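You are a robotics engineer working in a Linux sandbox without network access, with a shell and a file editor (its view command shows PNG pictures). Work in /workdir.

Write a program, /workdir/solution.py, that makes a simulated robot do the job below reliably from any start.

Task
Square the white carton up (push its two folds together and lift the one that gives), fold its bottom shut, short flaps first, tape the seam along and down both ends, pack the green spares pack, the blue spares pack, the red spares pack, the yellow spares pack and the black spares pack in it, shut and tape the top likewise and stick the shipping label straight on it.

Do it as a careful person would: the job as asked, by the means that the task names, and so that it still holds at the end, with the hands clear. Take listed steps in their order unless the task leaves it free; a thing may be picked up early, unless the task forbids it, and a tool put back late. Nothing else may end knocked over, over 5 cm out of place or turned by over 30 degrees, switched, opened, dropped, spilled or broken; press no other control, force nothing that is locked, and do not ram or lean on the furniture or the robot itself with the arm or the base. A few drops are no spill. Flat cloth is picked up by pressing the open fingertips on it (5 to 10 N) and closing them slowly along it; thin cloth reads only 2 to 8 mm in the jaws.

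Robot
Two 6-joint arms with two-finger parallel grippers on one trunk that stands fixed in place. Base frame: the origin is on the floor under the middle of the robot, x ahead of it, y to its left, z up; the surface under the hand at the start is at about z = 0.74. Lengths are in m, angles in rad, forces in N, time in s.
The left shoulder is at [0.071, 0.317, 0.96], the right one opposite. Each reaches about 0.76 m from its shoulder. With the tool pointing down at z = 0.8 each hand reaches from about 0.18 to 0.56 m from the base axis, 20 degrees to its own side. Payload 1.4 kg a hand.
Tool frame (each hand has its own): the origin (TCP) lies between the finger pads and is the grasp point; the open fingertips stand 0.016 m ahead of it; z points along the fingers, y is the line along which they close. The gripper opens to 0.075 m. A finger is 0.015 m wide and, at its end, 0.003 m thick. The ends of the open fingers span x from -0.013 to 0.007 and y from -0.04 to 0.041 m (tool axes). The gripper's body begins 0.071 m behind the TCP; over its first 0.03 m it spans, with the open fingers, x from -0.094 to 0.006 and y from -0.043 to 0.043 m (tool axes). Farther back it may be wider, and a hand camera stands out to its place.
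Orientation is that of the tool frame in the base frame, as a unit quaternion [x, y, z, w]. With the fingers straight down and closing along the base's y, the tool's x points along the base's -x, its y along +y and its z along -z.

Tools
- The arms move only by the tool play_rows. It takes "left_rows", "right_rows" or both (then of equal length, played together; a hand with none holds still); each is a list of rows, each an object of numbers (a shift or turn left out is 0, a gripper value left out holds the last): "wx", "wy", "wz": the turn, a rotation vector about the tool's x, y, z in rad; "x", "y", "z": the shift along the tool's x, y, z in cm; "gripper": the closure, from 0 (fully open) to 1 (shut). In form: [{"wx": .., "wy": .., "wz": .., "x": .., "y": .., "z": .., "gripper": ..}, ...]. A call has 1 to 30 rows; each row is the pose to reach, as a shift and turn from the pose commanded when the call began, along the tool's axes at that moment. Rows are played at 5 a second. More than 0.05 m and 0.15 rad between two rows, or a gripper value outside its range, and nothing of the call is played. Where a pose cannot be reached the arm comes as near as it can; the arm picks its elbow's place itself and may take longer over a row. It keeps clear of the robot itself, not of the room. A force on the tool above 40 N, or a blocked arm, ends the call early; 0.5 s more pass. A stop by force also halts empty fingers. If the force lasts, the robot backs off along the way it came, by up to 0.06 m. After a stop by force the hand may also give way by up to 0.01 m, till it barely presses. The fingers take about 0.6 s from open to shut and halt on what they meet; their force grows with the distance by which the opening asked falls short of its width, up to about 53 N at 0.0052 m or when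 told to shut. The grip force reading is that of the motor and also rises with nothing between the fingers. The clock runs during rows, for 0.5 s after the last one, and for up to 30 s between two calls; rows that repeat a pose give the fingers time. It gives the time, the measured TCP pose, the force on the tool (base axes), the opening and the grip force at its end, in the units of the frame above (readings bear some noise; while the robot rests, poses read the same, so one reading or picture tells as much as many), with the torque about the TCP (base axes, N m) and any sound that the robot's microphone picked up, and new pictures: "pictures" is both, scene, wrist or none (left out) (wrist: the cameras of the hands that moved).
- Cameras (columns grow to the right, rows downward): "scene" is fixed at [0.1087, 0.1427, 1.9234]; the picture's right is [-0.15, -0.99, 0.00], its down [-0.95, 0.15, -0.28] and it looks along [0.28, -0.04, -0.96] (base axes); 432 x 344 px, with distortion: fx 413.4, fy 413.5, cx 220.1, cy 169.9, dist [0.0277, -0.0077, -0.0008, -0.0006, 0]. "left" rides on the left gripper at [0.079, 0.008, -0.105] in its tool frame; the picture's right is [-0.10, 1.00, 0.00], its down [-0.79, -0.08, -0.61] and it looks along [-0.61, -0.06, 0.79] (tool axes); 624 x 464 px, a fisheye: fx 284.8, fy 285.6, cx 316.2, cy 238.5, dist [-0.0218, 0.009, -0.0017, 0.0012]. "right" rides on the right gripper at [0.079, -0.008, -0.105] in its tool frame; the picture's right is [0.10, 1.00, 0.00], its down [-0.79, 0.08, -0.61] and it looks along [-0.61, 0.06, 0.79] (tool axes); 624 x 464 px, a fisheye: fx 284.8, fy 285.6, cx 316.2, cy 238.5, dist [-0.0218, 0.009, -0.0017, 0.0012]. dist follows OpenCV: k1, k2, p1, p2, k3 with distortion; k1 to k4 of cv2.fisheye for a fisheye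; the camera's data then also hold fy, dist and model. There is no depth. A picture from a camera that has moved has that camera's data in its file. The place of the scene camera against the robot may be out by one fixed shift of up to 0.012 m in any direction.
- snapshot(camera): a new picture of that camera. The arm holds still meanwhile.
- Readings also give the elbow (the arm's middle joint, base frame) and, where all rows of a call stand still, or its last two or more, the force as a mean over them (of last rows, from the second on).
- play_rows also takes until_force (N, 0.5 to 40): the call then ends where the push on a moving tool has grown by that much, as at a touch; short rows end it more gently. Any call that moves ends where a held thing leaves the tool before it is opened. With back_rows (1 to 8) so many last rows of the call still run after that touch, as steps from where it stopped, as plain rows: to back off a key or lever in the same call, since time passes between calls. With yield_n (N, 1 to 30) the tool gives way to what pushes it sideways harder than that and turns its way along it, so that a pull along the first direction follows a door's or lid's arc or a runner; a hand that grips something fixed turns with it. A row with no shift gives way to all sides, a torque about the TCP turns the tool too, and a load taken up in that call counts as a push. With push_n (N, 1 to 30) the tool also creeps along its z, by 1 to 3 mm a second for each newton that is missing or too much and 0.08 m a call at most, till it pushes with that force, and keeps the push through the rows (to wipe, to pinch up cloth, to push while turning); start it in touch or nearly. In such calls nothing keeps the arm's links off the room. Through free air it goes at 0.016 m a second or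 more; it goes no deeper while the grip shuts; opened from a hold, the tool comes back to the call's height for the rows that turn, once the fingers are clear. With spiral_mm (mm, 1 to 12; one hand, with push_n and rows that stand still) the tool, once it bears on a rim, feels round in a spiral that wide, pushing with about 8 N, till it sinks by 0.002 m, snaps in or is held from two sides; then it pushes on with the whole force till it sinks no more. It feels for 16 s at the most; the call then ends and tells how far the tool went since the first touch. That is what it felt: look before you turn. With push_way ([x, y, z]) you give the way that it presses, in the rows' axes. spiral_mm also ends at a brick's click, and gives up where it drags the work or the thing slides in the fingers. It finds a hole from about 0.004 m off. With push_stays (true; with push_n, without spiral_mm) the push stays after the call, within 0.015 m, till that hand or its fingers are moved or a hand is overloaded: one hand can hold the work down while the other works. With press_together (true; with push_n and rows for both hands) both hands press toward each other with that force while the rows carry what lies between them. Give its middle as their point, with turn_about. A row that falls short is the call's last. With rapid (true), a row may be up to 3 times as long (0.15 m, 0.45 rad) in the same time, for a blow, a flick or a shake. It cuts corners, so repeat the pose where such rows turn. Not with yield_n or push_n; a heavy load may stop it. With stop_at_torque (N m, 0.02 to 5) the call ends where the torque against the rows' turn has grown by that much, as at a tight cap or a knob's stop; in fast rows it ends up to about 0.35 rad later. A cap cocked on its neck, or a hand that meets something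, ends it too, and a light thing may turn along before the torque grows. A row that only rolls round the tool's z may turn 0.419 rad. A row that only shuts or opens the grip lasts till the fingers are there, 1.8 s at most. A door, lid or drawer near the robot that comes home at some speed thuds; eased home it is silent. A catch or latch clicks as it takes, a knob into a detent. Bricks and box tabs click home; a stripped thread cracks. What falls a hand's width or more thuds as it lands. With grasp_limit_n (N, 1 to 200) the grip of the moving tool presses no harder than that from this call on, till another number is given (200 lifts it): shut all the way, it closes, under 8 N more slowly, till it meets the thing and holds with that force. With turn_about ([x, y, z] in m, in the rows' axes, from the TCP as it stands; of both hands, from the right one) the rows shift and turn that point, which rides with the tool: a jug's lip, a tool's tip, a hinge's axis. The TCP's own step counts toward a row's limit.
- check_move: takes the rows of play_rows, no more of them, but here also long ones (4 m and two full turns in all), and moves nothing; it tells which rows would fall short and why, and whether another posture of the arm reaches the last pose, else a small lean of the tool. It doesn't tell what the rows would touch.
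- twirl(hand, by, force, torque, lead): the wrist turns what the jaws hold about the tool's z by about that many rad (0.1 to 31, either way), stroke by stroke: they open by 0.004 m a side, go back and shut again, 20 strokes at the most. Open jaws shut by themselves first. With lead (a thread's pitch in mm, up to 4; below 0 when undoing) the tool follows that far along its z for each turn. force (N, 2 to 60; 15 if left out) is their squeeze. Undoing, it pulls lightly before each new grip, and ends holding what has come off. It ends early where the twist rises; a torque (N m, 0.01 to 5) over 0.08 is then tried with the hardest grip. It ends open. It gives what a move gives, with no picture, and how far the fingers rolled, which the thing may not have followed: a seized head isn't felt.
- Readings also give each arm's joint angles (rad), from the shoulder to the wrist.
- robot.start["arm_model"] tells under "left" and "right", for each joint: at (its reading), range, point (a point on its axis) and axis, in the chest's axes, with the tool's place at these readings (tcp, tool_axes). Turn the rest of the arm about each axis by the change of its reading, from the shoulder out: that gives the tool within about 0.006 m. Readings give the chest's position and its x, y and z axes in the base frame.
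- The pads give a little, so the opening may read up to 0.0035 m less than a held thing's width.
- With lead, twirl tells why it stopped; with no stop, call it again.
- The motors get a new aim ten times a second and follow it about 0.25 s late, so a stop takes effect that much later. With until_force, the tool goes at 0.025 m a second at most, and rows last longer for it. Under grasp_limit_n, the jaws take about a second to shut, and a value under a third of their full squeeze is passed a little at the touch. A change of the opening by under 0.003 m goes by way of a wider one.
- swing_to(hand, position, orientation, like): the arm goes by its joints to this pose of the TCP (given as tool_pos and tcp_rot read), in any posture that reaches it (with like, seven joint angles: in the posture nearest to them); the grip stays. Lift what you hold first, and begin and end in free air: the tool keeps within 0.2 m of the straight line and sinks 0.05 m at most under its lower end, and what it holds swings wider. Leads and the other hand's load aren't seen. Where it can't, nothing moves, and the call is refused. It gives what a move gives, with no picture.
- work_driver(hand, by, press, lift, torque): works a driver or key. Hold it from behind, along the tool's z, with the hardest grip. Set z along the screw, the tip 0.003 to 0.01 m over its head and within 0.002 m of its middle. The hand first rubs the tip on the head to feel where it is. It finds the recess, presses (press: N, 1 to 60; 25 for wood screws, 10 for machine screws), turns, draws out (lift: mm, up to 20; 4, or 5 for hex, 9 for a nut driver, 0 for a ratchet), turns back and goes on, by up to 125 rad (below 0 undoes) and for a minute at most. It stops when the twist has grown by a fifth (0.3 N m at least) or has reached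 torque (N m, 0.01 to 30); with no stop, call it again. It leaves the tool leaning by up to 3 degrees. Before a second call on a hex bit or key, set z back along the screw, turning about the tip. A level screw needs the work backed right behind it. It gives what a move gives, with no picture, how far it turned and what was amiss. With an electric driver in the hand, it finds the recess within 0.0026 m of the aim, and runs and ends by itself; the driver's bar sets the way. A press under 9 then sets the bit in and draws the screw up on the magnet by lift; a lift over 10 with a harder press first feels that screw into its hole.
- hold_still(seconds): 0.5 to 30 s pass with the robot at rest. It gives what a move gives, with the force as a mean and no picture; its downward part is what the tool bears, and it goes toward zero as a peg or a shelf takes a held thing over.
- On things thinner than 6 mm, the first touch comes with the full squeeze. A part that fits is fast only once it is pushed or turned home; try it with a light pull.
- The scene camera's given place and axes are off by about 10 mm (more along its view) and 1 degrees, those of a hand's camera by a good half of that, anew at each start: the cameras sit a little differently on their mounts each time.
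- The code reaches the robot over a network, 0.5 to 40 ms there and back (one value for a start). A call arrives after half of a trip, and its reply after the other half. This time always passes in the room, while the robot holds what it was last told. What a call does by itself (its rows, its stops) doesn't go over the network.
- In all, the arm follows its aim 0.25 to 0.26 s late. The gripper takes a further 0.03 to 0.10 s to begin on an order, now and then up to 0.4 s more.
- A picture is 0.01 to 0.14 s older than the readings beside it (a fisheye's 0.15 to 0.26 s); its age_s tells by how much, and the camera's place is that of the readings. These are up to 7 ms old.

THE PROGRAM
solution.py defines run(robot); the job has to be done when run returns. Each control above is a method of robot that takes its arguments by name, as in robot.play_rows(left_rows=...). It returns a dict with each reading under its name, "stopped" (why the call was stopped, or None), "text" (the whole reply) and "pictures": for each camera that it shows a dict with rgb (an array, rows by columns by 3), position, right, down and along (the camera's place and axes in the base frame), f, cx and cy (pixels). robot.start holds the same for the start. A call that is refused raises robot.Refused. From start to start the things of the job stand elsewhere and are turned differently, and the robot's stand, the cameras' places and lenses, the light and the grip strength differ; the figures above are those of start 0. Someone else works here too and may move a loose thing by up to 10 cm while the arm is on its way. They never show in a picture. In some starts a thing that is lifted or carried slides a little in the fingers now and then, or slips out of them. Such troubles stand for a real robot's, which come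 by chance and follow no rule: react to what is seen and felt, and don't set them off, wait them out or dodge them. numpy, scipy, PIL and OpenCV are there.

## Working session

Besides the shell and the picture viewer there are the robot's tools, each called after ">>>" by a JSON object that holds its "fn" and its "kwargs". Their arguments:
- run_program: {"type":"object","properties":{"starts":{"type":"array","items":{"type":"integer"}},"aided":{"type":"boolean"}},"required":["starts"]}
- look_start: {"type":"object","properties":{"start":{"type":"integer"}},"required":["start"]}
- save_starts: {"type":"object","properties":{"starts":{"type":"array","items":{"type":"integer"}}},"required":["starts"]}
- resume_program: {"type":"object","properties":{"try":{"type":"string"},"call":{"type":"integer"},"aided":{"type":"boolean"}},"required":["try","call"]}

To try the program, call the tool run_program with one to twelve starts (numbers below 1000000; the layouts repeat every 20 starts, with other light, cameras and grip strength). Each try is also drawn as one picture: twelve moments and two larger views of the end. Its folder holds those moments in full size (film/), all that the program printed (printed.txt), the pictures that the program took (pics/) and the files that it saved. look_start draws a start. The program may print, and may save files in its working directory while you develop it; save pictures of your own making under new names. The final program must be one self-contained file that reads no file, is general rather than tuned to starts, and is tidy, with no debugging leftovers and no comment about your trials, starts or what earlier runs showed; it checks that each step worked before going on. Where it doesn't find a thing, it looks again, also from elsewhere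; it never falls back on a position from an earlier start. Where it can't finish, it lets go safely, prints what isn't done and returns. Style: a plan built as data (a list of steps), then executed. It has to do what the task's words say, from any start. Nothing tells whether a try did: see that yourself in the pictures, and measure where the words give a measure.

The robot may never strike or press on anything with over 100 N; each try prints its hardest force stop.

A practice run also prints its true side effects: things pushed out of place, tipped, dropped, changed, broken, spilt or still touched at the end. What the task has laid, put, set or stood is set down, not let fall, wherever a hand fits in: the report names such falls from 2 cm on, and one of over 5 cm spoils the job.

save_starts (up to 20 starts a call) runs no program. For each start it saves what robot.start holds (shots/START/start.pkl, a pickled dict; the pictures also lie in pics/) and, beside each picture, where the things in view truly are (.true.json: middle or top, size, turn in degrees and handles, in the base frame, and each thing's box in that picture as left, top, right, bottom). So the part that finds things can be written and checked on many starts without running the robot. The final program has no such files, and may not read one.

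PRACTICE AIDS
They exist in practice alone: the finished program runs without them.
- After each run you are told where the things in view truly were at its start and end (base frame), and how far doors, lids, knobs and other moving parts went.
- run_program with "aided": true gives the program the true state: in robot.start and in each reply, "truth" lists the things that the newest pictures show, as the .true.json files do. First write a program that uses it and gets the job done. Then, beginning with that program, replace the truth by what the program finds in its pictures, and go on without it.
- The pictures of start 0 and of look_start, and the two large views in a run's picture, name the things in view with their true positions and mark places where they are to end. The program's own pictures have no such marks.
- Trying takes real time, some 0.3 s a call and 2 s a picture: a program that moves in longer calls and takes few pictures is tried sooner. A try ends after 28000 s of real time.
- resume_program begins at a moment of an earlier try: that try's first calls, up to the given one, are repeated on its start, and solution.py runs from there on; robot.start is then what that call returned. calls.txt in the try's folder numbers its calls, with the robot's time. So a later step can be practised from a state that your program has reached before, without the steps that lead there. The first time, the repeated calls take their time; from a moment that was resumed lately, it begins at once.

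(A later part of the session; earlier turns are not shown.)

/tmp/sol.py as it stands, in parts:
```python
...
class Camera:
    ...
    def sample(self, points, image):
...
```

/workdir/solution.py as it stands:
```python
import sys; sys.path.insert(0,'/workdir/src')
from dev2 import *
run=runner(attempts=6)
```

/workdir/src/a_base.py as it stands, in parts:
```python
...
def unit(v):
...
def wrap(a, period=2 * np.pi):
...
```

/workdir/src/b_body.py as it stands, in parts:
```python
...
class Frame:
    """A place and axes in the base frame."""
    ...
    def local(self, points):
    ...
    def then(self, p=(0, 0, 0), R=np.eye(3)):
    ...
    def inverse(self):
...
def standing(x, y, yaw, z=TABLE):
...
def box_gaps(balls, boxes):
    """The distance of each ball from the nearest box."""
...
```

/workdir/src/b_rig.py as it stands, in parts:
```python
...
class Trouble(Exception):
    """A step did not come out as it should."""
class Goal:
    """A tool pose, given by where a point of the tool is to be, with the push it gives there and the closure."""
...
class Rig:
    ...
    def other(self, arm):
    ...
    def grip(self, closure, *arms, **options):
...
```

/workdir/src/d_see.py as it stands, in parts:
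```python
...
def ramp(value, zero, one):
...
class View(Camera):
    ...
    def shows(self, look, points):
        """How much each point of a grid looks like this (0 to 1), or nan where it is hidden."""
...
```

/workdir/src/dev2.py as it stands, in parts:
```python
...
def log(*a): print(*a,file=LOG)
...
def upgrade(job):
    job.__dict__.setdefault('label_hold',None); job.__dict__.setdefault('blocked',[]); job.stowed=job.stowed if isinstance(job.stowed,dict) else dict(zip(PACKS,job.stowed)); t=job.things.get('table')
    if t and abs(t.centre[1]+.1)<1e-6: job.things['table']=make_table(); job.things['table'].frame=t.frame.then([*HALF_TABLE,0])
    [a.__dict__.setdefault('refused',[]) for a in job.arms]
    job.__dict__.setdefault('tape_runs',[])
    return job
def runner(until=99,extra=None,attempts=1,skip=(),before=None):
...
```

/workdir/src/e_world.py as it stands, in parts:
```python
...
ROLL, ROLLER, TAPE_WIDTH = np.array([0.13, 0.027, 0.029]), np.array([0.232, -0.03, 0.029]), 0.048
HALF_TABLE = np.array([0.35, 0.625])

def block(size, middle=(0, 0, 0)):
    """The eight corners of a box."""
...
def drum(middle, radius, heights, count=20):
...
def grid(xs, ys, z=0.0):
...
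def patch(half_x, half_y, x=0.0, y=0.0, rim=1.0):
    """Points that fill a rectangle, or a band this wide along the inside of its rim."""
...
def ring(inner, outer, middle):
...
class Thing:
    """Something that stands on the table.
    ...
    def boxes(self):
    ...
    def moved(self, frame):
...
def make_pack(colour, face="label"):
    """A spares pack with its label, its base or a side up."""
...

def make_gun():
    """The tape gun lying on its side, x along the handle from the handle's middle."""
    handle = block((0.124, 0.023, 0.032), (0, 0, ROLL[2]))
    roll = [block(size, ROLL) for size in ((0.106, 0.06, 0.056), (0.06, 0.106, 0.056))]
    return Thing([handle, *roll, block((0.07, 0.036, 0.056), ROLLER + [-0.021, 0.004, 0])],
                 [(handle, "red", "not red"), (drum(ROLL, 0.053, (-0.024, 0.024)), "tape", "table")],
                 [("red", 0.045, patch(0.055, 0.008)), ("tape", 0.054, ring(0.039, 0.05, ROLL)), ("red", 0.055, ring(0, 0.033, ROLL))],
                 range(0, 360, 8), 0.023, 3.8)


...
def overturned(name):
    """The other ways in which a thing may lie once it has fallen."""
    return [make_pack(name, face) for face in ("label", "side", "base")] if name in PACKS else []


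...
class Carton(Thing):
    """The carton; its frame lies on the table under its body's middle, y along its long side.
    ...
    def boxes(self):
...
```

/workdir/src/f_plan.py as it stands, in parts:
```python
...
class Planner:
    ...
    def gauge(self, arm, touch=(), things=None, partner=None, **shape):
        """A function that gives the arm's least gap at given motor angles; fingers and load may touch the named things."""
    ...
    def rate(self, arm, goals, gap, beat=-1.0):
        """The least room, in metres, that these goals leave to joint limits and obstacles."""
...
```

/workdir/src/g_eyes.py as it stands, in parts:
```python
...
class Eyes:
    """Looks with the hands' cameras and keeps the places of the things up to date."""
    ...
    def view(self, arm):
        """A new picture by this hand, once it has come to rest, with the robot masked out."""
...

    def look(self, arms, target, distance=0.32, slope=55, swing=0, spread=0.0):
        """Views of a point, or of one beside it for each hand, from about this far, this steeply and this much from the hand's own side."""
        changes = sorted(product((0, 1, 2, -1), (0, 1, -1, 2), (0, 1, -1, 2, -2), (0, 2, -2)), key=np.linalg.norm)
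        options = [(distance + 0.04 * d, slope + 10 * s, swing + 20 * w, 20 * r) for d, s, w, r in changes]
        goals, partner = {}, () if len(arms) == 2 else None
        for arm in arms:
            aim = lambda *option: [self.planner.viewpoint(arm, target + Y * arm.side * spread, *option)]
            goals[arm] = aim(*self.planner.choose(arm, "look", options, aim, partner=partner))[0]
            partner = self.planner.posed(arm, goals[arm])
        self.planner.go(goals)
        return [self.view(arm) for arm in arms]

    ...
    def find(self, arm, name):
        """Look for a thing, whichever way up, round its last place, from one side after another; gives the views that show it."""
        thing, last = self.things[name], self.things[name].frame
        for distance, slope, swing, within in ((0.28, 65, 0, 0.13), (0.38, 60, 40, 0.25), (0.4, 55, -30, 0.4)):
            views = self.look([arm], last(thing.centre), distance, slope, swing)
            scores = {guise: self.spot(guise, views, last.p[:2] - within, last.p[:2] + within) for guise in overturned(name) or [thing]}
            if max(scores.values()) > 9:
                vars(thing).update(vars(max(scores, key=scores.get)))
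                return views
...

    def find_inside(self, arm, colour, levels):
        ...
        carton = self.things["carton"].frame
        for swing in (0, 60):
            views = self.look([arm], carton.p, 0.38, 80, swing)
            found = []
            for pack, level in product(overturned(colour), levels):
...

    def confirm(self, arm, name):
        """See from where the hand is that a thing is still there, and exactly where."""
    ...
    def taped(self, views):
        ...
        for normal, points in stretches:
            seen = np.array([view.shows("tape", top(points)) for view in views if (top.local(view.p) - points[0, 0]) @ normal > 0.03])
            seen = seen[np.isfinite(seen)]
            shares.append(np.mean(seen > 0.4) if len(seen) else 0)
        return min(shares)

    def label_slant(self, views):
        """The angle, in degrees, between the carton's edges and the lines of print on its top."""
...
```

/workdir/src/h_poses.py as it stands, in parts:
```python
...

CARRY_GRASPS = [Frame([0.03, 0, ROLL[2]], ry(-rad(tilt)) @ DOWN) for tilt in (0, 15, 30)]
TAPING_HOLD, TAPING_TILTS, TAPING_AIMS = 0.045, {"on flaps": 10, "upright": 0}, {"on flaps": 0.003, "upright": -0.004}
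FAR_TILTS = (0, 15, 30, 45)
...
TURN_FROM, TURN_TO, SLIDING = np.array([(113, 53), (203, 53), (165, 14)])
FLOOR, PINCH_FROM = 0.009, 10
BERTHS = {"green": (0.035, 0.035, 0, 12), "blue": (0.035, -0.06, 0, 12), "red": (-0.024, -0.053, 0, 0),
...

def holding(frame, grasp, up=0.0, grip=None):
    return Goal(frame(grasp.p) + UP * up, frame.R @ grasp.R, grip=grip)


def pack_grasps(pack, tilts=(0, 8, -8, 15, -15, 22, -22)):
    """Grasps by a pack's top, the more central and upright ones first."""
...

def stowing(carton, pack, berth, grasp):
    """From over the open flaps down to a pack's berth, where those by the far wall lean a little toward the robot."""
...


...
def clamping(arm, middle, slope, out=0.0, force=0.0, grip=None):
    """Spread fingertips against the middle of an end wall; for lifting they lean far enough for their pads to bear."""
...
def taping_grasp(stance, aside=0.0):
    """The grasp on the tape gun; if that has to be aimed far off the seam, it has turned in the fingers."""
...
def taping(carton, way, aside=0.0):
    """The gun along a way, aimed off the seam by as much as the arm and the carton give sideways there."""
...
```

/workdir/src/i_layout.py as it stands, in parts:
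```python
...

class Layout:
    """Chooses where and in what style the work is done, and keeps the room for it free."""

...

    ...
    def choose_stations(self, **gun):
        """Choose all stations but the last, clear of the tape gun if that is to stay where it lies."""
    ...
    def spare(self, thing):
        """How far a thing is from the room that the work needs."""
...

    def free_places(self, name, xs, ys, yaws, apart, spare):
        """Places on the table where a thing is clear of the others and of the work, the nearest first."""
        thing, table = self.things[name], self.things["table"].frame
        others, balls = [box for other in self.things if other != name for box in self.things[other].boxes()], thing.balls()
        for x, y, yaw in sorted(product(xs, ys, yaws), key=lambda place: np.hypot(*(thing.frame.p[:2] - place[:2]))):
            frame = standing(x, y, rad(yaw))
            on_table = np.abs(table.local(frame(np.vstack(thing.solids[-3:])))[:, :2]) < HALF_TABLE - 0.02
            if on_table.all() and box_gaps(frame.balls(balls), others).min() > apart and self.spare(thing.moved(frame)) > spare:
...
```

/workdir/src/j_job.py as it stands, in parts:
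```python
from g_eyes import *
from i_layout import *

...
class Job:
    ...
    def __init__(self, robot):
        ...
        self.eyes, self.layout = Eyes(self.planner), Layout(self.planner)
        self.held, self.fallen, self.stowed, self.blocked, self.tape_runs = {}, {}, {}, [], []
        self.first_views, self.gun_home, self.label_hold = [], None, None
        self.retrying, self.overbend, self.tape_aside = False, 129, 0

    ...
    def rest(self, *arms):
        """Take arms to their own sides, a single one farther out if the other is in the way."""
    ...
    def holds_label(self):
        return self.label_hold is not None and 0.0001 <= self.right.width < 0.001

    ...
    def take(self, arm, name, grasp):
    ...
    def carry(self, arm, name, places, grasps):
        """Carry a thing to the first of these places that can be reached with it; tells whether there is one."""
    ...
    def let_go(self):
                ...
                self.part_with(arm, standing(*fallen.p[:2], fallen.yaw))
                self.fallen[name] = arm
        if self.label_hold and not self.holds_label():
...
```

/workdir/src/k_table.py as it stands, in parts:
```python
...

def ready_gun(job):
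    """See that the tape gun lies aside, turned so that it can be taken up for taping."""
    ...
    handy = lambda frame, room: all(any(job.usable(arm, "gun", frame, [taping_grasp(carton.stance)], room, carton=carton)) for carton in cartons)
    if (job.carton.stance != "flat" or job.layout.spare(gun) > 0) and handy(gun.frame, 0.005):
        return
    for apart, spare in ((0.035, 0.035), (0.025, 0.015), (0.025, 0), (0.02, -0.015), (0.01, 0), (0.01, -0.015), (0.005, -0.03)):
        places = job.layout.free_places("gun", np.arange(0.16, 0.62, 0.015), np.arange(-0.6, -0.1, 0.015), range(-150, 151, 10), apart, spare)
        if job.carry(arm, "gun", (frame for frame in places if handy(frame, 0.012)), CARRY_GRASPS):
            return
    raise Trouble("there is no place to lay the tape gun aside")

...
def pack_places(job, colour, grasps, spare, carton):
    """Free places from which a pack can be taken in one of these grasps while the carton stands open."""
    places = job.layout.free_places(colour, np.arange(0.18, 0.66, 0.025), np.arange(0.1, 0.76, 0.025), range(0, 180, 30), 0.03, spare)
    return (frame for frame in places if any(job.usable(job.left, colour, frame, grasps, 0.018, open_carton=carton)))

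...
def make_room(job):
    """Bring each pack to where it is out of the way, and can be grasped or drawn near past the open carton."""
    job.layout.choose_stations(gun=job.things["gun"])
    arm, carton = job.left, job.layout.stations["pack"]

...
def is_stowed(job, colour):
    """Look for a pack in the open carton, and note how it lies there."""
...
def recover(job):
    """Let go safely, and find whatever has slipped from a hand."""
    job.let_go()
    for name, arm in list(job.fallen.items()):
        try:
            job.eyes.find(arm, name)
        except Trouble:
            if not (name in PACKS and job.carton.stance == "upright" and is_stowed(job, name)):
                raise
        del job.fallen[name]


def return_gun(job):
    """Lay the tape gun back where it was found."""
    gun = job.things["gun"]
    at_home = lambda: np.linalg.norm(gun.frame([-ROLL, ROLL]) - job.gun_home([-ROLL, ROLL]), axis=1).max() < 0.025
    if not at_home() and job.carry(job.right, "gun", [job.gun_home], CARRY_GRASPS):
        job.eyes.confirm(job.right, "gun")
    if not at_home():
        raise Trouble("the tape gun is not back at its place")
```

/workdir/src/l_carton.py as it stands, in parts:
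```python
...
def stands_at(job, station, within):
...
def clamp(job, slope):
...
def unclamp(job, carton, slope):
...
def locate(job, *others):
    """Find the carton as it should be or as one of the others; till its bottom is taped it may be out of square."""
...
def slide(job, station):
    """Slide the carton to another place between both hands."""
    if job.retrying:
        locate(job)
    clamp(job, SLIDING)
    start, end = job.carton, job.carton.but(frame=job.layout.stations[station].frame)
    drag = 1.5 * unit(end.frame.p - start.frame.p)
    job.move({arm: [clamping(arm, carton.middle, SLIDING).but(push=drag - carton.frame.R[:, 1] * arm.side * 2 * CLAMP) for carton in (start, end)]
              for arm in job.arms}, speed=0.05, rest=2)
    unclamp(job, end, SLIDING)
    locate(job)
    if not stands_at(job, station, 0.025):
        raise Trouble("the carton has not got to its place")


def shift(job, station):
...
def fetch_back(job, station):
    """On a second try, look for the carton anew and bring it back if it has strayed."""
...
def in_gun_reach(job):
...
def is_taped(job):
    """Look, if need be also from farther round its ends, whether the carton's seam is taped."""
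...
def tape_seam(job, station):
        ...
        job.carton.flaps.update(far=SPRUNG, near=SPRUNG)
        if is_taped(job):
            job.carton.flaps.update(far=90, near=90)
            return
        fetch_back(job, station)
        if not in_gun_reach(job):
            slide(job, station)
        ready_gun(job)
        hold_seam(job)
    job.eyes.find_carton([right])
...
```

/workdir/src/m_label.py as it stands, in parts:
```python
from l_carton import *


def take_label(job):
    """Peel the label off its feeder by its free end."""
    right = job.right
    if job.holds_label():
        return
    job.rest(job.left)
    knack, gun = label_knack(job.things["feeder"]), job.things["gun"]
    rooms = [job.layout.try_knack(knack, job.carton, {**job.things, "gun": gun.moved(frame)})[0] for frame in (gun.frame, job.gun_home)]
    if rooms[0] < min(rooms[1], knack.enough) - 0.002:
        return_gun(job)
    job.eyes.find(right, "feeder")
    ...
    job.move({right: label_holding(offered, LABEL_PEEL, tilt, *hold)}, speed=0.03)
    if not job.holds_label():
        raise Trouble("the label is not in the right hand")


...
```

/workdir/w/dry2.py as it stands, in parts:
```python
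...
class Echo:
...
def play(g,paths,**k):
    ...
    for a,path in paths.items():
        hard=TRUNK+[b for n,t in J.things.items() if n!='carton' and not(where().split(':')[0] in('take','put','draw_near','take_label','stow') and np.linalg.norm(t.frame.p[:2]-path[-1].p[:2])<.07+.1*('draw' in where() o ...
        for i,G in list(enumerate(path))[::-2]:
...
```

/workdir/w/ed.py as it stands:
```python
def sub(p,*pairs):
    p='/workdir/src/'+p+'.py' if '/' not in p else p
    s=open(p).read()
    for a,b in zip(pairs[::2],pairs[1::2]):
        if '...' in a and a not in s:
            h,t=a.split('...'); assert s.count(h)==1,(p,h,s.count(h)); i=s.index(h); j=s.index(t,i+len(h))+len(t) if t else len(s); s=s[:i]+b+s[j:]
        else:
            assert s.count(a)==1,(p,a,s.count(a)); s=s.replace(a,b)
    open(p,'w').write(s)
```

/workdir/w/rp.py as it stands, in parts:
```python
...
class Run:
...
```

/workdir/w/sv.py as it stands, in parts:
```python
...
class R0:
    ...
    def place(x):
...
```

View /workdir/w/a.png

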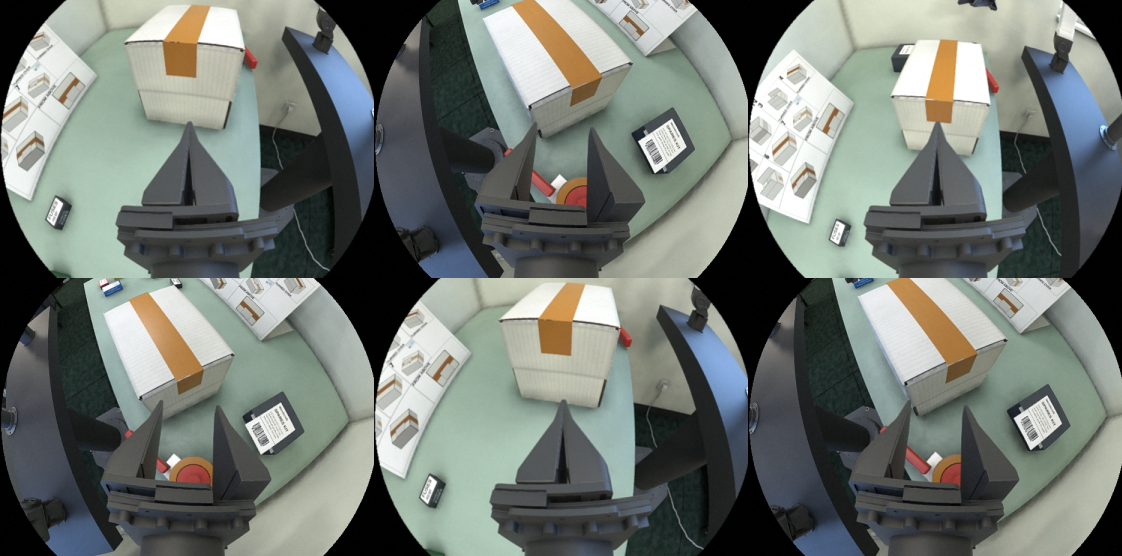

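```bash
cd /workdir/w; rm -rf src_old2; cp -r ../src src_old2; python - <<'E'
from ed import sub
import re
sub('e_world','''def make_gun():
    """The tape gun lying on its side, x along the handle from the handle's middle."""
    handle = block((0.124, 0.023, 0.032), (0, 0, ROLL[2]))
    roll = [block(size, ROLL) for size in ((0.106, 0.06, 0.056), (0.06, 0.106, 0.056))]
    return Thing([handle, *roll, block((0.07, 0.036, 0.056), ROLLER + [-0.021, 0.004, 0])],
                 [(handle, "red", "not red"), (drum(ROLL, 0.053, (-0.024, 0.024)), "tape", "table")],
                 [("red", 0.045, patch(0.055, 0.008)), ("tape", 0.054, ring(0.039, 0.05, ROLL)), ("red", 0.055, ring(0, 0.033, ROLL))],
                 range(0, 360, 8), 0.023, 3.8)
''','''def make_gun(lie="side"):
    """The tape gun lying in one of its ways, x along the handle from the handle's middle."""
    frame = GUN_LIES[lie]
    roll, roller, tail, neck = frame([ROLL, ROLLER, [-0.035, 0, ROLL[2]], [0.025, 0, ROLL[2]]])
    handle = frame(block((0.124, 0.023, 0.032), (0, 0, ROLL[2])))
    head = [block(np.abs(frame.R.round()) @ size, frame(middle))
            for size, middle in (((0.106, 0.06, 0.056), ROLL), ((0.06, 0.106, 0.056), ROLL), ((0.07, 0.036, 0.056), ROLLER + [-0.021, 0.004, 0]))]
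    if lie == "side":
        pattern = [("red", 0.045, patch(0.055, 0.008)), ("tape", 0.054, ring(0.039, 0.05, roll)), ("red", 0.055, ring(0, 0.033, roll))]
    elif lie == "other side":
        pattern = [("red", 0.045, patch(0.055, 0.008)), ("tape", 0.054, ring(0.039, 0.05, roll)), ("not tape", 0.055, ring(0, 0.033, roll))]
    else:
        pattern = [(look, z + radius, patch(*half, x)) for look, (x, _, z), radius, *half in (
            ("red", tail, 0.008, 0.02, 0.01), ("red", neck, 0.008, 0.02, 0.01), ("tape", roll, 0.048, 0.025, 0.021), ("tape", roller, 0.006, 0.006, 0.018))]
    gun = Thing([handle, *head], [(handle, "red", "not red"), (frame(drum(ROLL, 0.053, (-0.024, 0.024))), "tape", "table")],
                pattern, range(0, 360, 8), np.ptp(handle[:, 1]), 3.8)
    gun.lie = lie
    return gun
''','''    return [make_pack(name, face) for face in ("label", "side", "base")] if name in PACKS else []
''','''    if name in PACKS:
        return [make_pack(name, face) for face in ("label", "side", "base")]
    return [make_gun(lie) for lie in GUN_LIES if name == "gun"]


def tipped(lie):
    """How the tape gun is leaned from one way of lying, so that it settles on its proper side, or from the other side on its back."""
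    on, angle = {"side": (lie, 0), "back": (lie, 60), "belly": (lie, -60), "other side": ("back", -18)}[lie]
    edge, upright, lying = -Y * np.sign(angle) * ROLL[2], GUN_LIES[on], GUN_LIES[lie].inverse()
    return Frame(edge, rx(rad(angle))).then(upright.p - edge, upright.R).then(lying.p, lying.R)
''','''HALF_TABLE = np''','''GUN_LIES = {"side": Frame([0, 0, 0]), "other side": Frame([0, 0, 2 * ROLL[2]], rx(np.pi)),
            "back": Frame([0, -ROLL[2], 0.032], ry(rad(-20.5)) @ rx(-np.pi / 2)), "belly": Frame([0, ROLL[2], 0.018], ry(rad(-6.3)) @ rx(np.pi / 2))}
HALF_TABLE = np''')
sub('h_poses','''CARRY_GRASPS = [Frame([0.03, 0, ROLL[2]], ry(-rad(tilt)) @ DOWN) for tilt in (0, 15, 30)]
''','','''def stowing(carton''','''def gun_grasps(lie="side", turns=(0, np.pi)):
    """Grasps from above by the tape gun's handle."""
    spot = np.maximum(GUN_LIES[lie]([0.03, 0, ROLL[2]]), UP * 0.026)
    return [Frame(spot, ry(-rad(tilt)) @ rz(turn) @ DOWN) for turn in turns for tilt in (0, 15, 30)]


def stowing(carton''')
sub('h_poses','''def holding(frame, grasp, up=0.0, grip=None):
    return Goal(frame(grasp.p) + UP * up, frame.R @ grasp.R, grip=grip)
''','''def holding(frame, grasp, up=0.0, grip=None):
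    """A grasp on a thing in a frame, drawn out upward in the plane between the fingers."""
    R = frame.R @ grasp.R
    return Goal(frame(grasp.p) + unit(UP - R[:, 1] * R[2, 1]) * up, R, grip=grip)
''')
sub('i_layout','''    def free_places(self, name, xs, ys, yaws, apart, spare):
        """Places on the table where a thing is clear of the others and of the work, the nearest first."""
        thing, table = self.things[name], self.things["table"].frame
        others, balls = [box for other in self.things if other != name for box in self.things[other].boxes()], thing.balls()
        for x, y, yaw in sorted(product(xs, ys, yaws), key=lambda place: np.hypot(*(thing.frame.p[:2] - place[:2]))):
            frame = standing(x, y, rad(yaw))
''','''    def free_places(self, name, frames, apart, spare=-1.0):
        """Those of these places where a thing can be lowered onto the table, clear of the others and of the work."""
        thing, table = self.things[name], self.things["table"].frame
        others, balls = [box for other in self.things if other != name for box in self.things[other].boxes()], thing.balls()
        balls = np.r_[balls, Frame(UP * 0.035).balls(balls)]
        for frame in frames:
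''','''class Layout:''','''def places_near(frame, xs, ys, yaws, lever=0.0):
    """A grid of places on the table, the nearest to a frame first; a turn counts as much as it moves the end of the lever."""
    distance = lambda place: np.hypot(*(frame.p[:2] - place[:2])) + lever * abs(wrap(rad(place[2]) - frame.yaw, 2 * np.pi))
    return (standing(x, y, rad(yaw)) for x, y, yaw in sorted(product(xs, ys, yaws), key=distance))


class Layout:''')
sub('k_table','''        places = job.layout.free_places("gun", np.arange(0.16, 0.62, 0.015), np.arange(-0.6, -0.1, 0.015), range(-150, 151, 10), apart, spare)
        if job.carry(arm, "gun", (frame for frame in places if handy(frame, 0.012)), CARRY_GRASPS):
            return
''','''        places = places_near(gun.frame, np.arange(0.16, 0.62, 0.015), np.arange(-0.6, -0.1, 0.015), range(-150, 151, 10))
        if job.carry(arm, "gun", (frame for frame in job.layout.free_places("gun", places, apart, spare) if handy(frame, 0.012)), gun_grasps()):
            return
''','''def ready_gun(job):''','''def bring_gun(job, place, near_enough=0.0):
    """Bring the tape gun to a place, tipping it onto its proper side and taking it anew as often as need be; tells whether it lies there."""
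    gun, ends = job.things["gun"], [-ROLL, ROLL]
    for _ in range(6):
        off = np.linalg.norm(gun.frame(ends) - place(ends), axis=1).max() if gun.lie == "side" else np.inf
        if off < 0.025:
            return True
        if gun.lie == "side" and job.carry(job.right, "gun", [place], gun_grasps()):
            job.eyes.confirm(job.right, "gun")
            continue
        lean = tipped(gun.lie)
        stages = [frame.then(lean.p, lean.R) for frame in places_near(place, np.arange(0.2, 0.66, 0.03), np.arange(-0.5, 0.6, 0.03), range(0, 360, 20), 0.1)]
        for arm in job.arms[::-1] if off > near_enough else ():
            if job.carry(arm, "gun", job.layout.free_places("gun", stages, 0.025), gun_grasps(gun.lie)):
                job.eyes.find(arm, "gun")
                break
        else:
            break
    return False


def ready_gun(job):''','''    if (job.carton.stance != "flat" or''','''    if gun.lie != "side":
        bring_gun(job, job.gun_home)
    if (job.carton.stance != "flat" or''','''    places = job.layout.free_places(colour, np.arange(0.18, 0.66, 0.025), np.arange(0.1, 0.76, 0.025), range(0, 180, 30), 0.03, spare)
    return (frame for frame in places if any(''','''    places = places_near(job.things[colour].frame, np.arange(0.18, 0.66, 0.025), np.arange(0.1, 0.76, 0.025), range(0, 180, 30))
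    return (frame for frame in job.layout.free_places(colour, places, 0.03, spare) if any(''','''    job.layout.choose_stations(gun=job.things["gun"])
''','''    job.gun_place = job.things["gun"].frame
    job.layout.choose_stations(gun=job.things["gun"])
''','''    gun = job.things["gun"]
    at_home = lambda: np.linalg.norm(gun.frame([-ROLL, ROLL]) - job.gun_home([-ROLL, ROLL]), axis=1).max() < 0.025
    if not at_home() and job.carry(job.right, "gun", [job.gun_home], CARRY_GRASPS):
        job.eyes.confirm(job.right, "gun")
    if not at_home():
''','''    if not bring_gun(job, job.gun_home):
''','''    for name, arm in list(job.fallen.items()):
        try:
            job.eyes.find(arm, name)
        except Trouble:
            if not (name in PACKS and job.carton.stance == "upright" and is_stowed(job, name)):
                raise
        del job.fallen[name]
''','''    for name in list(job.fallen):
        arm = job.left if job.things[name].frame.p[1] > -0.03 else job.right
        try:
            job.eyes.find(arm, name)
        except Trouble:
            if not (name in PACKS and job.carton.stance == "upright" and is_stowed(job, name)):
                job.rest(arm)
                job.eyes.find(job.rig.other(arm), name)
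        job.fallen.remove(name)
    job.rest(*job.arms)
''')
sub('j_job','self.tape_runs = {}, {}, {}, [], []','self.tape_runs = {}, set(), {}, [], []','self.fallen[name] = arm','self.fallen.add(name)',
 'self.first_views, self.gun_home, self.label_hold = [], None, None','self.first_views, self.gun_home, self.gun_place, self.label_hold = [], None, None, None',
 'self.label_hold is not None and 0.0001 <= self.right.width < 0.001','self.label_hold is not None and self.right.width < 0.001')
sub('g_eyes','swing=0, spread=0.0):','swing=0, spread=0.0, grip=None):','partner=partner))[0]','partner=partner))[0].but(grip=grip)',
'''        thing, last = self.things[name], self.things[name].frame
''','''        thing, last, views = self.things[name], self.things[name].frame, []
''','views = self.look([arm], last(thing.centre), distance, slope, swing)','views += self.look([arm], last(thing.centre), distance, slope, swing, grip=0)',
'''            views = self.look([arm], carton.p, 0.38, 80, swing)
''','''            view, = views = self.look([arm], carton.p, 0.38, 80, swing, grip=0)
            light, floor = view.log.max(2), carton(grid(np.linspace(-0.07, 0.07), np.linspace(-0.11, 0.11), FLOOR))
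            view.maps["black"] = np.uint8(255 * ramp(light - np.quantile(view.sample(floor, light), 0.35), -0.45, -0.75))
''','''            seen = np.array([view.shows("tape", top(points)) for view in views if (top.local(view.p) - points[0, 0]) @ normal > 0.03])
            seen = seen[np.isfinite(seen)]
            shares.append(np.mean(seen > 0.4) if len(seen) else 0)
''','''            facing = [view for view in views if (top.local(view.p) - points[0, 0]) @ normal > 0.03]
            seen = [np.array([view.shows("tape", top(points + Y * slack)) for view in facing]) for slack in (-0.006, 0, 0.006)]
            shares.append(max(np.sum(each > 0.4) / max(np.isfinite(each).sum(), 1) for each in seen))
''','''    def label_slant(''','''    def label_offered(self, arm):
        """Look whether the label lies on its feeder."""
        label = self.things["feeder"].frame.then(UP * FEEDER_TOP)
        return np.nanmean(self.look([arm], label.p, 0.3, 60)[0].shows("pale", label(patch(0.035, 0.03, 0.015)[None]))) > 0.5

    def label_slant(''')
sub('m_label','''def take_label(job):
    """Peel the label off its feeder by its free end."""
    right = job.right
    if job.holds_label():
        return
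''','''def peel_label(job):
    """Peel the label off its feeder by its free end."""
    right = job.right
''','''    if not job.holds_label():
        raise Trouble("the label is not in the right hand")
''','''

def take_label(job):
    """See that the label comes into the right hand; where it is too thin to be felt, the bare feeder tells."""
    if not job.holds_label():
        peel_label(job)
    if not job.holds_label() or job.right.width < 0.0001 and job.eyes.label_offered(job.right):
        job.right.burden, job.label_hold = NOTHING, None
        raise Trouble("the label is not in the right hand")
''','''    if not job.holds_label():
        raise Trouble("the label has slipped from the right hand")
''','')
sub('l_carton','''        if is_taped(job):
            job.carton.flaps.update(far=90, near=90)
            return
        fetch_back(job, station)
        if not in_gun_reach(job):
            slide(job, station)
        ready_gun(job)
''','''        locate(job)
        ready = bring_gun(job, job.gun_place, 0.15)
        if not (stands_at(job, station, 0.025) and in_gun_reach(job)):
            slide(job, station)
        if not (ready or bring_gun(job, job.gun_place)):
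            ready_gun(job)
        if is_taped(job):
            job.carton.flaps.update(far=90, near=90)
            return
''','''    clamp(job, SLIDING)
    start, end = job.carton, job.carton.but(frame=job.layout.stations[station].frame)
''','''    start, end = job.carton, job.carton.but(frame=job.layout.stations[station].frame)

    def room(slope):
        return min(job.planner.rate(arm, [clamping(arm, carton.middle, slope, out, force) for out, force in ((0.03, 0), (0, 2 * CLAMP))],
                                    job.planner.gauge(arm, ["carton"], {**job.things, "carton": carton}, (), width=0.06))
                   for arm, carton in product(job.arms, (start, end)))

    slope = max(SLIDING_SLOPES, key=lambda slope: min(room(slope), 0.008))
    clamp(job, slope)
''','clamping(arm, carton.middle, SLIDING).but','clamping(arm, carton.middle, slope).but','unclamp(job, end, SLIDING)','unclamp(job, end, slope)')
sub('h_poses','FLOOR, PINCH_FROM','SLIDING_SLOPES = [SLIDING, *product((165, 150, 135, 120), (25, 40, 53))]\nFLOOR, PINCH_FROM')
sub('dev2',"    job.__dict__.setdefault('tape_runs',[])\n","""    job.__dict__.setdefault('tape_runs',[]); job.fallen=set(job.fallen); g=job.things.get('gun')
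    if g: g.__dict__.setdefault('lie','side'); job.__dict__.setdefault('gun_place',g.frame)
""")
E
sed -n '/^class Goal/,/^def /p' ../src/b_*.py | grep -A6 "def but"; cat exp_aim.py | head -8; (timeout 550 python dry2.py 2 15 3 5 9 1 2>&1 | cut -c1-220)
```

```text
    def but(self, shift=(0, 0, 0), **changes):
        return Goal(**{"spot": self.spot + shift, "R": self.R, "point": self.point, "push": self.push, **changes})

    def toward(self, other, share):
        mix = lambda a, b: a + share * (b - a)
        return Goal(mix(self.p + self.R @ other.point, other.spot), self.R @ turned(share * rotvec(self.R.T @ other.R)),
                    other.point, mix(self.push, other.push), other.grip)
import sys; sys.path.insert(0,'/workdir/src')
from dev2 import *
def before(S,job):
    left,right=job.arms
    job.eyes.find_carton([right]); carton=job.carton
    job.take(right,"gun",TAPING_GRASPS[carton.stance])
    job.go({right:taping(carton,[(-0.17,0.03,10,0,0)])[0]},speed=0.16,rest=2)
    job.eyes.view(left); job.eyes.view(right)
2: [2 20s sim 13]p(39,28,21) s(42,8,0) t(40,4,0) b(47,-4,10) p(44,8,0) t(47,-8,4) l(48,8,0) G(49,-39,60) spare 0.002 DONE sim 892 calls 344 cpu 51
   clamp:109 r hit 0.001; clamp:111 r hit 0.002; clamp:111 l m -0.022; slide:162 l m 0.004; slide:162 r box 0.0; peel_label:19 r hit -0.055; peel_label:20 r hit -0.055
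15: [2 25s sim 12]p(41,30,-1) s(44,4,0) t(42,0,0) b(47,-4,10) p(44,8,0) t(47,-10,0) l(45,8,0) G(29,-19,-80) spare 0.021 DONE sim 865 calls 324 cpu 56
   slide:162 r box -0.021; peel_label:19 r hit -0.055; peel_label:20 r hit -0.055
3:p(35,19,1) s(44,4,0) t(42,0,0) b(47,-8,4) p(44,8,0) t(47,-10,0) l(48,8,0) G(23,-22,-90) spare 0.051 DONE sim 842 calls 321 cpu 31
   slide:162 r box 0.0; peel_label:16 r hit -0.007; peel_label:19 r hit -0.055; peel_label:20 r hit -0.055
5:p(41,13,-11) s(42,0,0) t(42,0,0) b(47,-8,4) p(44,8,0) t(47,-10,0) l(36,0,0) G(56,-30,-90) spare 0.016 DONE sim 846 calls 324 cpu 42
   peel_label:19 r hit -0.055; peel_label:20 r hit -0.055
9:p(34,23,-2) s(44,4,0) t(40,0,0) b(43,-6,4) p(44,8,0) t(45,-8,0) l(42,8,0) G(23,-19,-70) spare 0.023 DONE sim 882 calls 337 cpu 48
   clamp:111 r hit -0.003; unclamp:116 r hit -0.01; roll:281 r hit 0.0; clamp:109 r hit -0.001; slide:162 r box -0.026; peel_label:16 r hit 0.001; peel_label:19 r hit -0.054; peel_label:20 r hit -0.055
1:p(36,5,1) s(42,0,0) t(42,0,0) b(47,-8,4) p(44,8,0) t(47,-10,0) l(42,0,0) G(26,-37,-100) spare 0.058 DONE sim 861 calls 335 cpu 27
   slide:162 r box -0.003; peel_label:19 r hit -0.055; peel_label:20 r hit -0.055
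```

```bash
cd /workdir/w; sed -i "s/'draw_near','take_label'/'draw_near','peel_label'/" dry2.py; cat > rg.py <<'E'
"""ready_gun on the surveyed states of earlier runs"""
import dry2; from dry2 import *
from rp import Run
def one(name):
    try:
        R=Run(name); m=[m for m in R.marks if m[1]=='find the other things'][0]; J=upgrade(pickle.loads(m[2]))
    except Exception as e: return name+' skip'
    r=[e[3] for e in R.log if e[0]<=m[3] and 'left_tool_pos' in e[3]][-1]; J.rig.robot=Echo(dict(r,text='')); dry2.J=J; dry2.low={}
    [a.__dict__.setdefault('astray',False) for a in J.arms]
    lv=[]; f0=J.layout.free_places
    def fp(n,p,a,s=-1): lv.append((a,s)); return f0(n,p,a,s)
    J.layout.free_places=fp; t=time.time()
    try: ready_gun(J); G=J.things['gun']; return f'{name} {lv[-1:]} {G.frame.p[:2].round(3)} {np.degrees(G.frame.yaw):.0f} {time.time()-t:.0f}s'
    except Trouble as e: return f'{name} {e}'
if __name__=='__main__':
    from multiprocessing import Pool
    for o in Pool(2).imap(one,sys.argv[1:]): print(o,flush=True)
E
nproc; timeout 550 python rg.py 105_start102 102_start82 094_start62 104_start89 105_start95 105_start105
```

```text
2
105_start102 [(0.005, -0.03)] [ 0.505 -0.375] 70 61s
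102_start82 [(0.02, -0.015)] [ 0.235 -0.3  ] 80 21s
094_start62 [(0.025, 0)] [ 0.52 -0.39] 70 18s
104_start89 [(0.025, 0.015)] [ 0.28 -0.18] -90 4s
105_start95 [(0.025, 0)] [ 0.265 -0.21 ] -60 24s
105_start105 [(0.025, 0.015)] [ 0.55 -0.3 ] -80 10s
```

```bash
cd /workdir/w; cat > rg2.py <<'E'
import dry2; from dry2 import *
from rp import Run
def one(name):
    R=Run(name); m=[m for m in R.marks if m[1]=='find the other things'][0]; J=upgrade(pickle.loads(m[2]))
    o=name+' '+' '.join(f'{n[0]}({c.frame.p[0]*100:.0f},{c.frame.p[1]*100:.0f},{np.degrees(c.frame.yaw):.0f})' for n,c in J.layout.stations.items())
    m=[m for m in R.marks if m[1]=='lay the tape gun ready']
    if m: G=pickle.loads(m[0][2]).things['gun']; o+=f' was {G.frame.p[:2].round(3)} {np.degrees(G.frame.yaw):.0f}'
    gun=J.things['gun']; arm=J.right; P=J.planner
    others={n:t for n,t in J.things.items() if n!='gun'}; boxes=[b for t in others.values() for b in t.boxes()]; balls=gun.balls(); balls=np.r_[balls,Frame(UP*.035).balls(balls)]
    cartons = [Carton(J.layout.stations[name].frame, STATIONS[name][0], shut=90) for name in ("bottom", "top")]
    gaps=[P.gauge(arm,['gun'],{**others,'carton':c},(),width=.047) for c in cartons]; res=[]
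    for f in J.layout.free_places('gun',places_near(gun.frame, np.arange(0.16, 0.62, 0.015), np.arange(-0.6, -0.1, 0.015), range(-180, 180, 10)),.005,-.03):
        h=min(P.rate(arm,[holding(f,taping_grasp(c.stance),u) for u in np.linspace(0,HOVER,4)],g,0.003) for c,g in zip(cartons,gaps))
        if h>.003:
            a,s=box_gaps(f.balls(balls),boxes).min(),J.layout.spare(gun.moved(f)); res.append((min(a-.005,s+.015,2*h),f'({f.p[0]:.3f} {f.p[1]:.3f} {np.degrees(f.yaw):.0f} a{a*1e3:.0f} s{s*1e3:.0f} h{h*1e3:.0f})',round(f.p[0]*4)*2+(f.yaw>0)))
    res.sort(reverse=True)
    for k in {r[2] for r in res}: o+='\n   '+' '.join([r[1] for r in res if r[2]==k][:3])
    return o
if __name__=='__main__':
    from multiprocessing import Pool
    for o in Pool(2).imap(one,sys.argv[1:]): print(o,flush=True)
E
timeout 550 python rg2.py 105_start102 102_start82 094_start62
```

```text
105_start102 p(39,28,21) s(42,8,0) t(40,4,0) b(47,-4,10) p(44,8,0) t(49,-10,4) l(48,8,0)
   (0.235 -0.105 -90 a5 s31 h23)
   (0.235 -0.345 70 a25 s-2 h7) (0.235 -0.330 70 a33 s-3 h7) (0.235 -0.360 70 a12 s-1 h7)
   (0.535 -0.390 60 a33 s-10 h8) (0.520 -0.390 60 a33 s-12 h9) (0.505 -0.390 60 a33 s-12 h10)
102_start82 p(39,28,21) s(42,8,0) t(40,4,0) b(47,-4,10) p(44,8,0) t(49,-8,4) l(48,8,0) was [ 0.235 -0.3  ] 80
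   (0.220 -0.105 -90 a17 s40 h8) (0.235 -0.105 -90 a6 s30 h23)
   (0.235 -0.345 80 a41 s21 h11) (0.235 -0.330 80 a43 s12 h10) (0.235 -0.345 70 a25 s-2 h7)
   (0.565 -0.270 -130 a7 s23 h6)
   (0.550 -0.390 70 a29 s2 h12) (0.505 -0.390 60 a33 s2 h9) (0.520 -0.390 60 a33 s2 h8)
094_start62 s(42,8,0) t(40,4,0) b(47,-4,10) p(44,8,0) t(49,-8,4) l(48,8,0) was [ 0.52 -0.39] 70
   (0.235 -0.345 70 a24 s-2 h7) (0.235 -0.330 70 a33 s-3 h7) (0.235 -0.360 70 a12 s-1 h7)
   (0.565 -0.270 -130 a6 s25 h6)
   (0.550 -0.390 70 a35 s2 h13) (0.535 -0.390 60 a38 s2 h9) (0.520 -0.390 60 a37 s2 h10)
```

```bash
cd /workdir/w; python - <<'E'
from ed import sub
sub('k_table','''    for apart, spare in ((0.035, 0.035), (0.025, 0.015), (0.025, 0), (0.02, -0.015), (0.01, 0), (0.01, -0.015), (0.005, -0.03)):
''','''    for apart, spare, room in GUN_GAPS:
''','handy(frame, 0.012)','handy(frame, room)','''

def calibrate(job)''','''# Gaps wished for round the tape gun, the widest first: to other things, to the work, and for the hand that takes it.
GUN_GAPS = np.array([(35, 35, 12), (25, 15, 12), (25, 0, 12), (15, 0, 7), (20, -15, 7), (4, -15, 6), (4, -30, 4)]) / 1000


def calibrate(job)''')
E
cat > exp_drop.py <<'E'
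import sys; sys.path.insert(0,'/workdir/src')
from dev2 import *
DROPS=[(0.24,-0.04,-16),(-0.19,-0.03,10),(0.26,0.0,-40),(-0.2,0.03,20)]
def before(S,job):
    left,right=job.arms
    def tell(w):
        t=S.T['red tape gun']; g=job.things.get('gun')
        print(S.n,w,t['centre'],t['yaw'],t.get('tilt'),t['handles'][0],'|',g and (g.lie,g.frame.p[:2].round(3),round(np.degrees(g.frame.yaw))))
    f0=Eyes.find
    def find(e,a,n):
        try: return f0(e,a,n)
        finally: tell('found '+a.hand)
    Eyes.find=find
    for d in DROPS:
        job.take(right,"gun",taping_grasp(job.carton.stance))
        job.go({right:taping(job.carton,[(*d,0,0)])[0]},speed=0.16)
        with suppress(Trouble): job.rig.grip(0.5,right)
        with suppress(Trouble): job.rig.grip(1,right)
        print('DROP',d)
        for k in range(3):
            try:
                recover(job); locate(job)
                if bring_gun(job,job.gun_place): break
            except Trouble as e: print('T',S.n,e)
        else: return
        tell('done')
run=runner(until=0,before=before)
E
cp exp_drop.py ../solution.py
```

```text
(no output)
```

>>> {"fn": "resume_program", "kwargs": {"try": "105_start106", "call": 283, "aided": true}}

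```text
start 106: the program ran to its end; ended at 667 s after 36 calls; force stops 0; side effects: none; picture: runs/106_start106/film.png
truly, at the start (base frame, m): white carton middle [0.393, 0.21, 0.742], turned -71.0 degrees; spares pack middle [0.58, 0.432, 0.76], turned -120.0 degrees; white carton inside top [0.351, 0.196, 0.828], turned -71.0 degrees; spares pack middle [0.3, 0.443, 0.756], turned -1.0 degrees; spares pack middle [0.515, 0.545, 0.753], turned -34.0 degrees; spares pack middle [0.441, 0.417, 0.755], turned 158.0 degrees; spares pack middle [0.621, 0.265, 0.752], turned 116.0 degrees; shipping label middle [0.532, -0.37, 0.815], turned -121.0 degrees; white carton back bottom flap middle [0.359, 0.019, 0.752], turned to 0.0 degrees (shut 90.0, open 0.0); white carton back wall middle [0.448, 0.049, 0.752], turned to 178.0 degrees (shut 90.0, open 0.0); white carton front bottom flap middle [0.304, 0.18, 0.742], turned to 0.0 degrees (shut 90.0, open 0.0); white carton left bottom flap middle [0.297, 0.214, 0.749], turned to 0.0 degrees (shut 90.0, open 0.0); white carton left wall middle [0.382, 0.243, 0.749], turned to 2.0 degrees (shut 90.0, open 0.0); red tape gun middle [0.414, -0.206, 0.769], turned 2.0 degrees; white carton left top flap middle [0.467, 0.272, 0.749], turned to 0.0 degrees (shut 90.0, open 0.0); white carton back top flap middle [0.537, 0.079, 0.752], turned to 0.0 degrees (shut 90.0, open 0.0)
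truly, at the end (base frame, m): white carton middle [0.385, -0.112, 0.876], turned -95.0 degrees; spares pack middle [0.403, 0.544, 0.76], turned -90.0 degrees; white carton inside top [0.471, -0.12, 0.921], turned -95.0 degrees; spares pack middle [0.279, 0.471, 0.756], turned 60.0 degrees; spares pack middle [0.515, 0.545, 0.753], turned -34.0 degrees; spares pack middle [0.454, 0.446, 0.755], turned 119.0 degrees; spares pack middle [0.621, 0.265, 0.752], turned 116.0 degrees; shipping label middle [0.532, -0.37, 0.815], turned -121.0 degrees; white carton left wall middle [0.482, -0.001, 0.876], turned to 88.3 degrees (shut 90.0, open 0.0); white carton left bottom flap middle [0.477, -0.044, 0.923], turned to 90.0 degrees (shut 90.0, open 0.0); white carton right bottom flap middle [0.465, -0.201, 0.923], turned to 90.0 degrees (shut 90.0, open 0.0); white carton right wall middle [0.461, -0.243, 0.876], turned to 88.3 degrees (shut 90.0, open 0.0); red tape gun middle [0.569, 0.115, 0.789], turned 148.0 degrees; white carton front bottom flap middle [0.428, -0.116, 0.927], turned to 90.3 degrees (shut 90.0, open 0.0); white carton left top flap middle [0.482, -0.001, 0.787], turned to -0.1 degrees (shut 90.0, open 0.0); white carton right top flap middle [0.46, -0.243, 0.787], turned to 0.1 degrees (shut 90.0, open 0.0)
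truly, parts that move: white carton back bottom flap turns from 90 (shut) to 0 (open) degrees: 0 at the start, 0 to 90.3 on the way, 90 at the end; white carton back wall turns from 90 (shut) to 0 (open) degrees: 178 at the start, 46.7 to 178 on the way, 91.7 at the end; white carton front bottom flap turns from 90 (shut) to 0 (open) degrees: 0 at the start, 0 to 90.3 on the way, 90.3 at the end; white carton left bottom flap turns from 90 (shut) to 0 (open) degrees: 0 at the start, -0.3 to 136.4 on the way, 90 at the end; white carton left wall turns from 90 (shut) to 0 (open) degrees: 2 at the start, 2 to 133.3 on the way, 88.3 at the end; white carton left top flap turns from 90 (shut) to 0 (open) degrees: 0 at the start, -0.1 to 0 on the way, -0.1 at the end; white carton back top flap turns from 90 (shut) to 0 (open) degrees: 0 at the start, -0.2 to 6.2 on the way, 1 at the end; white carton front top flap turns from 90 (shut) to 0 (open) degrees: 0 at the start, -4.1 to 1.4 on the way, 0.1 at the end
DROP (0.24, -0.04, -16)
299 found left [0.569, 0.115, 0.789] 148.0 90 [0.649, 0.066, 0.772] | ('back', array([0.629, 0.082]), 148)
t 666.9 real 58
```

```bash
cd /workdir; ls; wc -l src/*.py; cat w/exp_drop.py; cat w/sol_dev.py
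```

```text
pics
runs
shots
solution.py
src
start0
w
   105 src/a_base.py
    79 src/b_body.py
   205 src/b_rig.py
    29 src/c_cam.py
   181 src/d_see.py
    61 src/dev.py
    75 src/dev2.py
   234 src/e_world.py
   177 src/f_plan.py
   208 src/g_eyes.py
   195 src/h_poses.py
   171 src/i_layout.py
   131 src/j_job.py
   274 src/k_table.py
   349 src/l_carton.py
    66 src/m_label.py
    52 src/n_run.py
  2592 total
import sys; sys.path.insert(0,'/workdir/src')
from dev2 import *
DROPS=[(0.24,-0.04,-16),(-0.19,-0.03,10),(0.26,0.0,-40),(-0.2,0.03,20)]
def before(S,job):
    left,right=job.arms
    def tell(w):
        t=S.T['red tape gun']; g=job.things.get('gun')
        print(S.n,w,t['centre'],t['yaw'],t.get('tilt'),t['handles'][0],'|',g and (g.lie,g.frame.p[:2].round(3),round(np.degrees(g.frame.yaw))))
    f0=Eyes.find
    def find(e,a,n):
        try: return f0(e,a,n)
        finally: tell('found '+a.hand)
    Eyes.find=find
    for d in DROPS:
        job.take(right,"gun",taping_grasp(job.carton.stance))
        job.go({right:taping(job.carton,[(*d,0,0)])[0]},speed=0.16)
        with suppress(Trouble): job.rig.grip(0.5,right)
        with suppress(Trouble): job.rig.grip(1,right)
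        print('DROP',d)
        for k in range(3):
            try:
                recover(job); locate(job)
                if bring_gun(job,job.gun_place): break
            except Trouble as e: print('T',S.n,e)
        else: return
        tell('done')
run=runner(until=0,before=before)
import sys; sys.path.insert(0,'/workdir/src')
from dev2 import *
run=runner(attempts=6)
```

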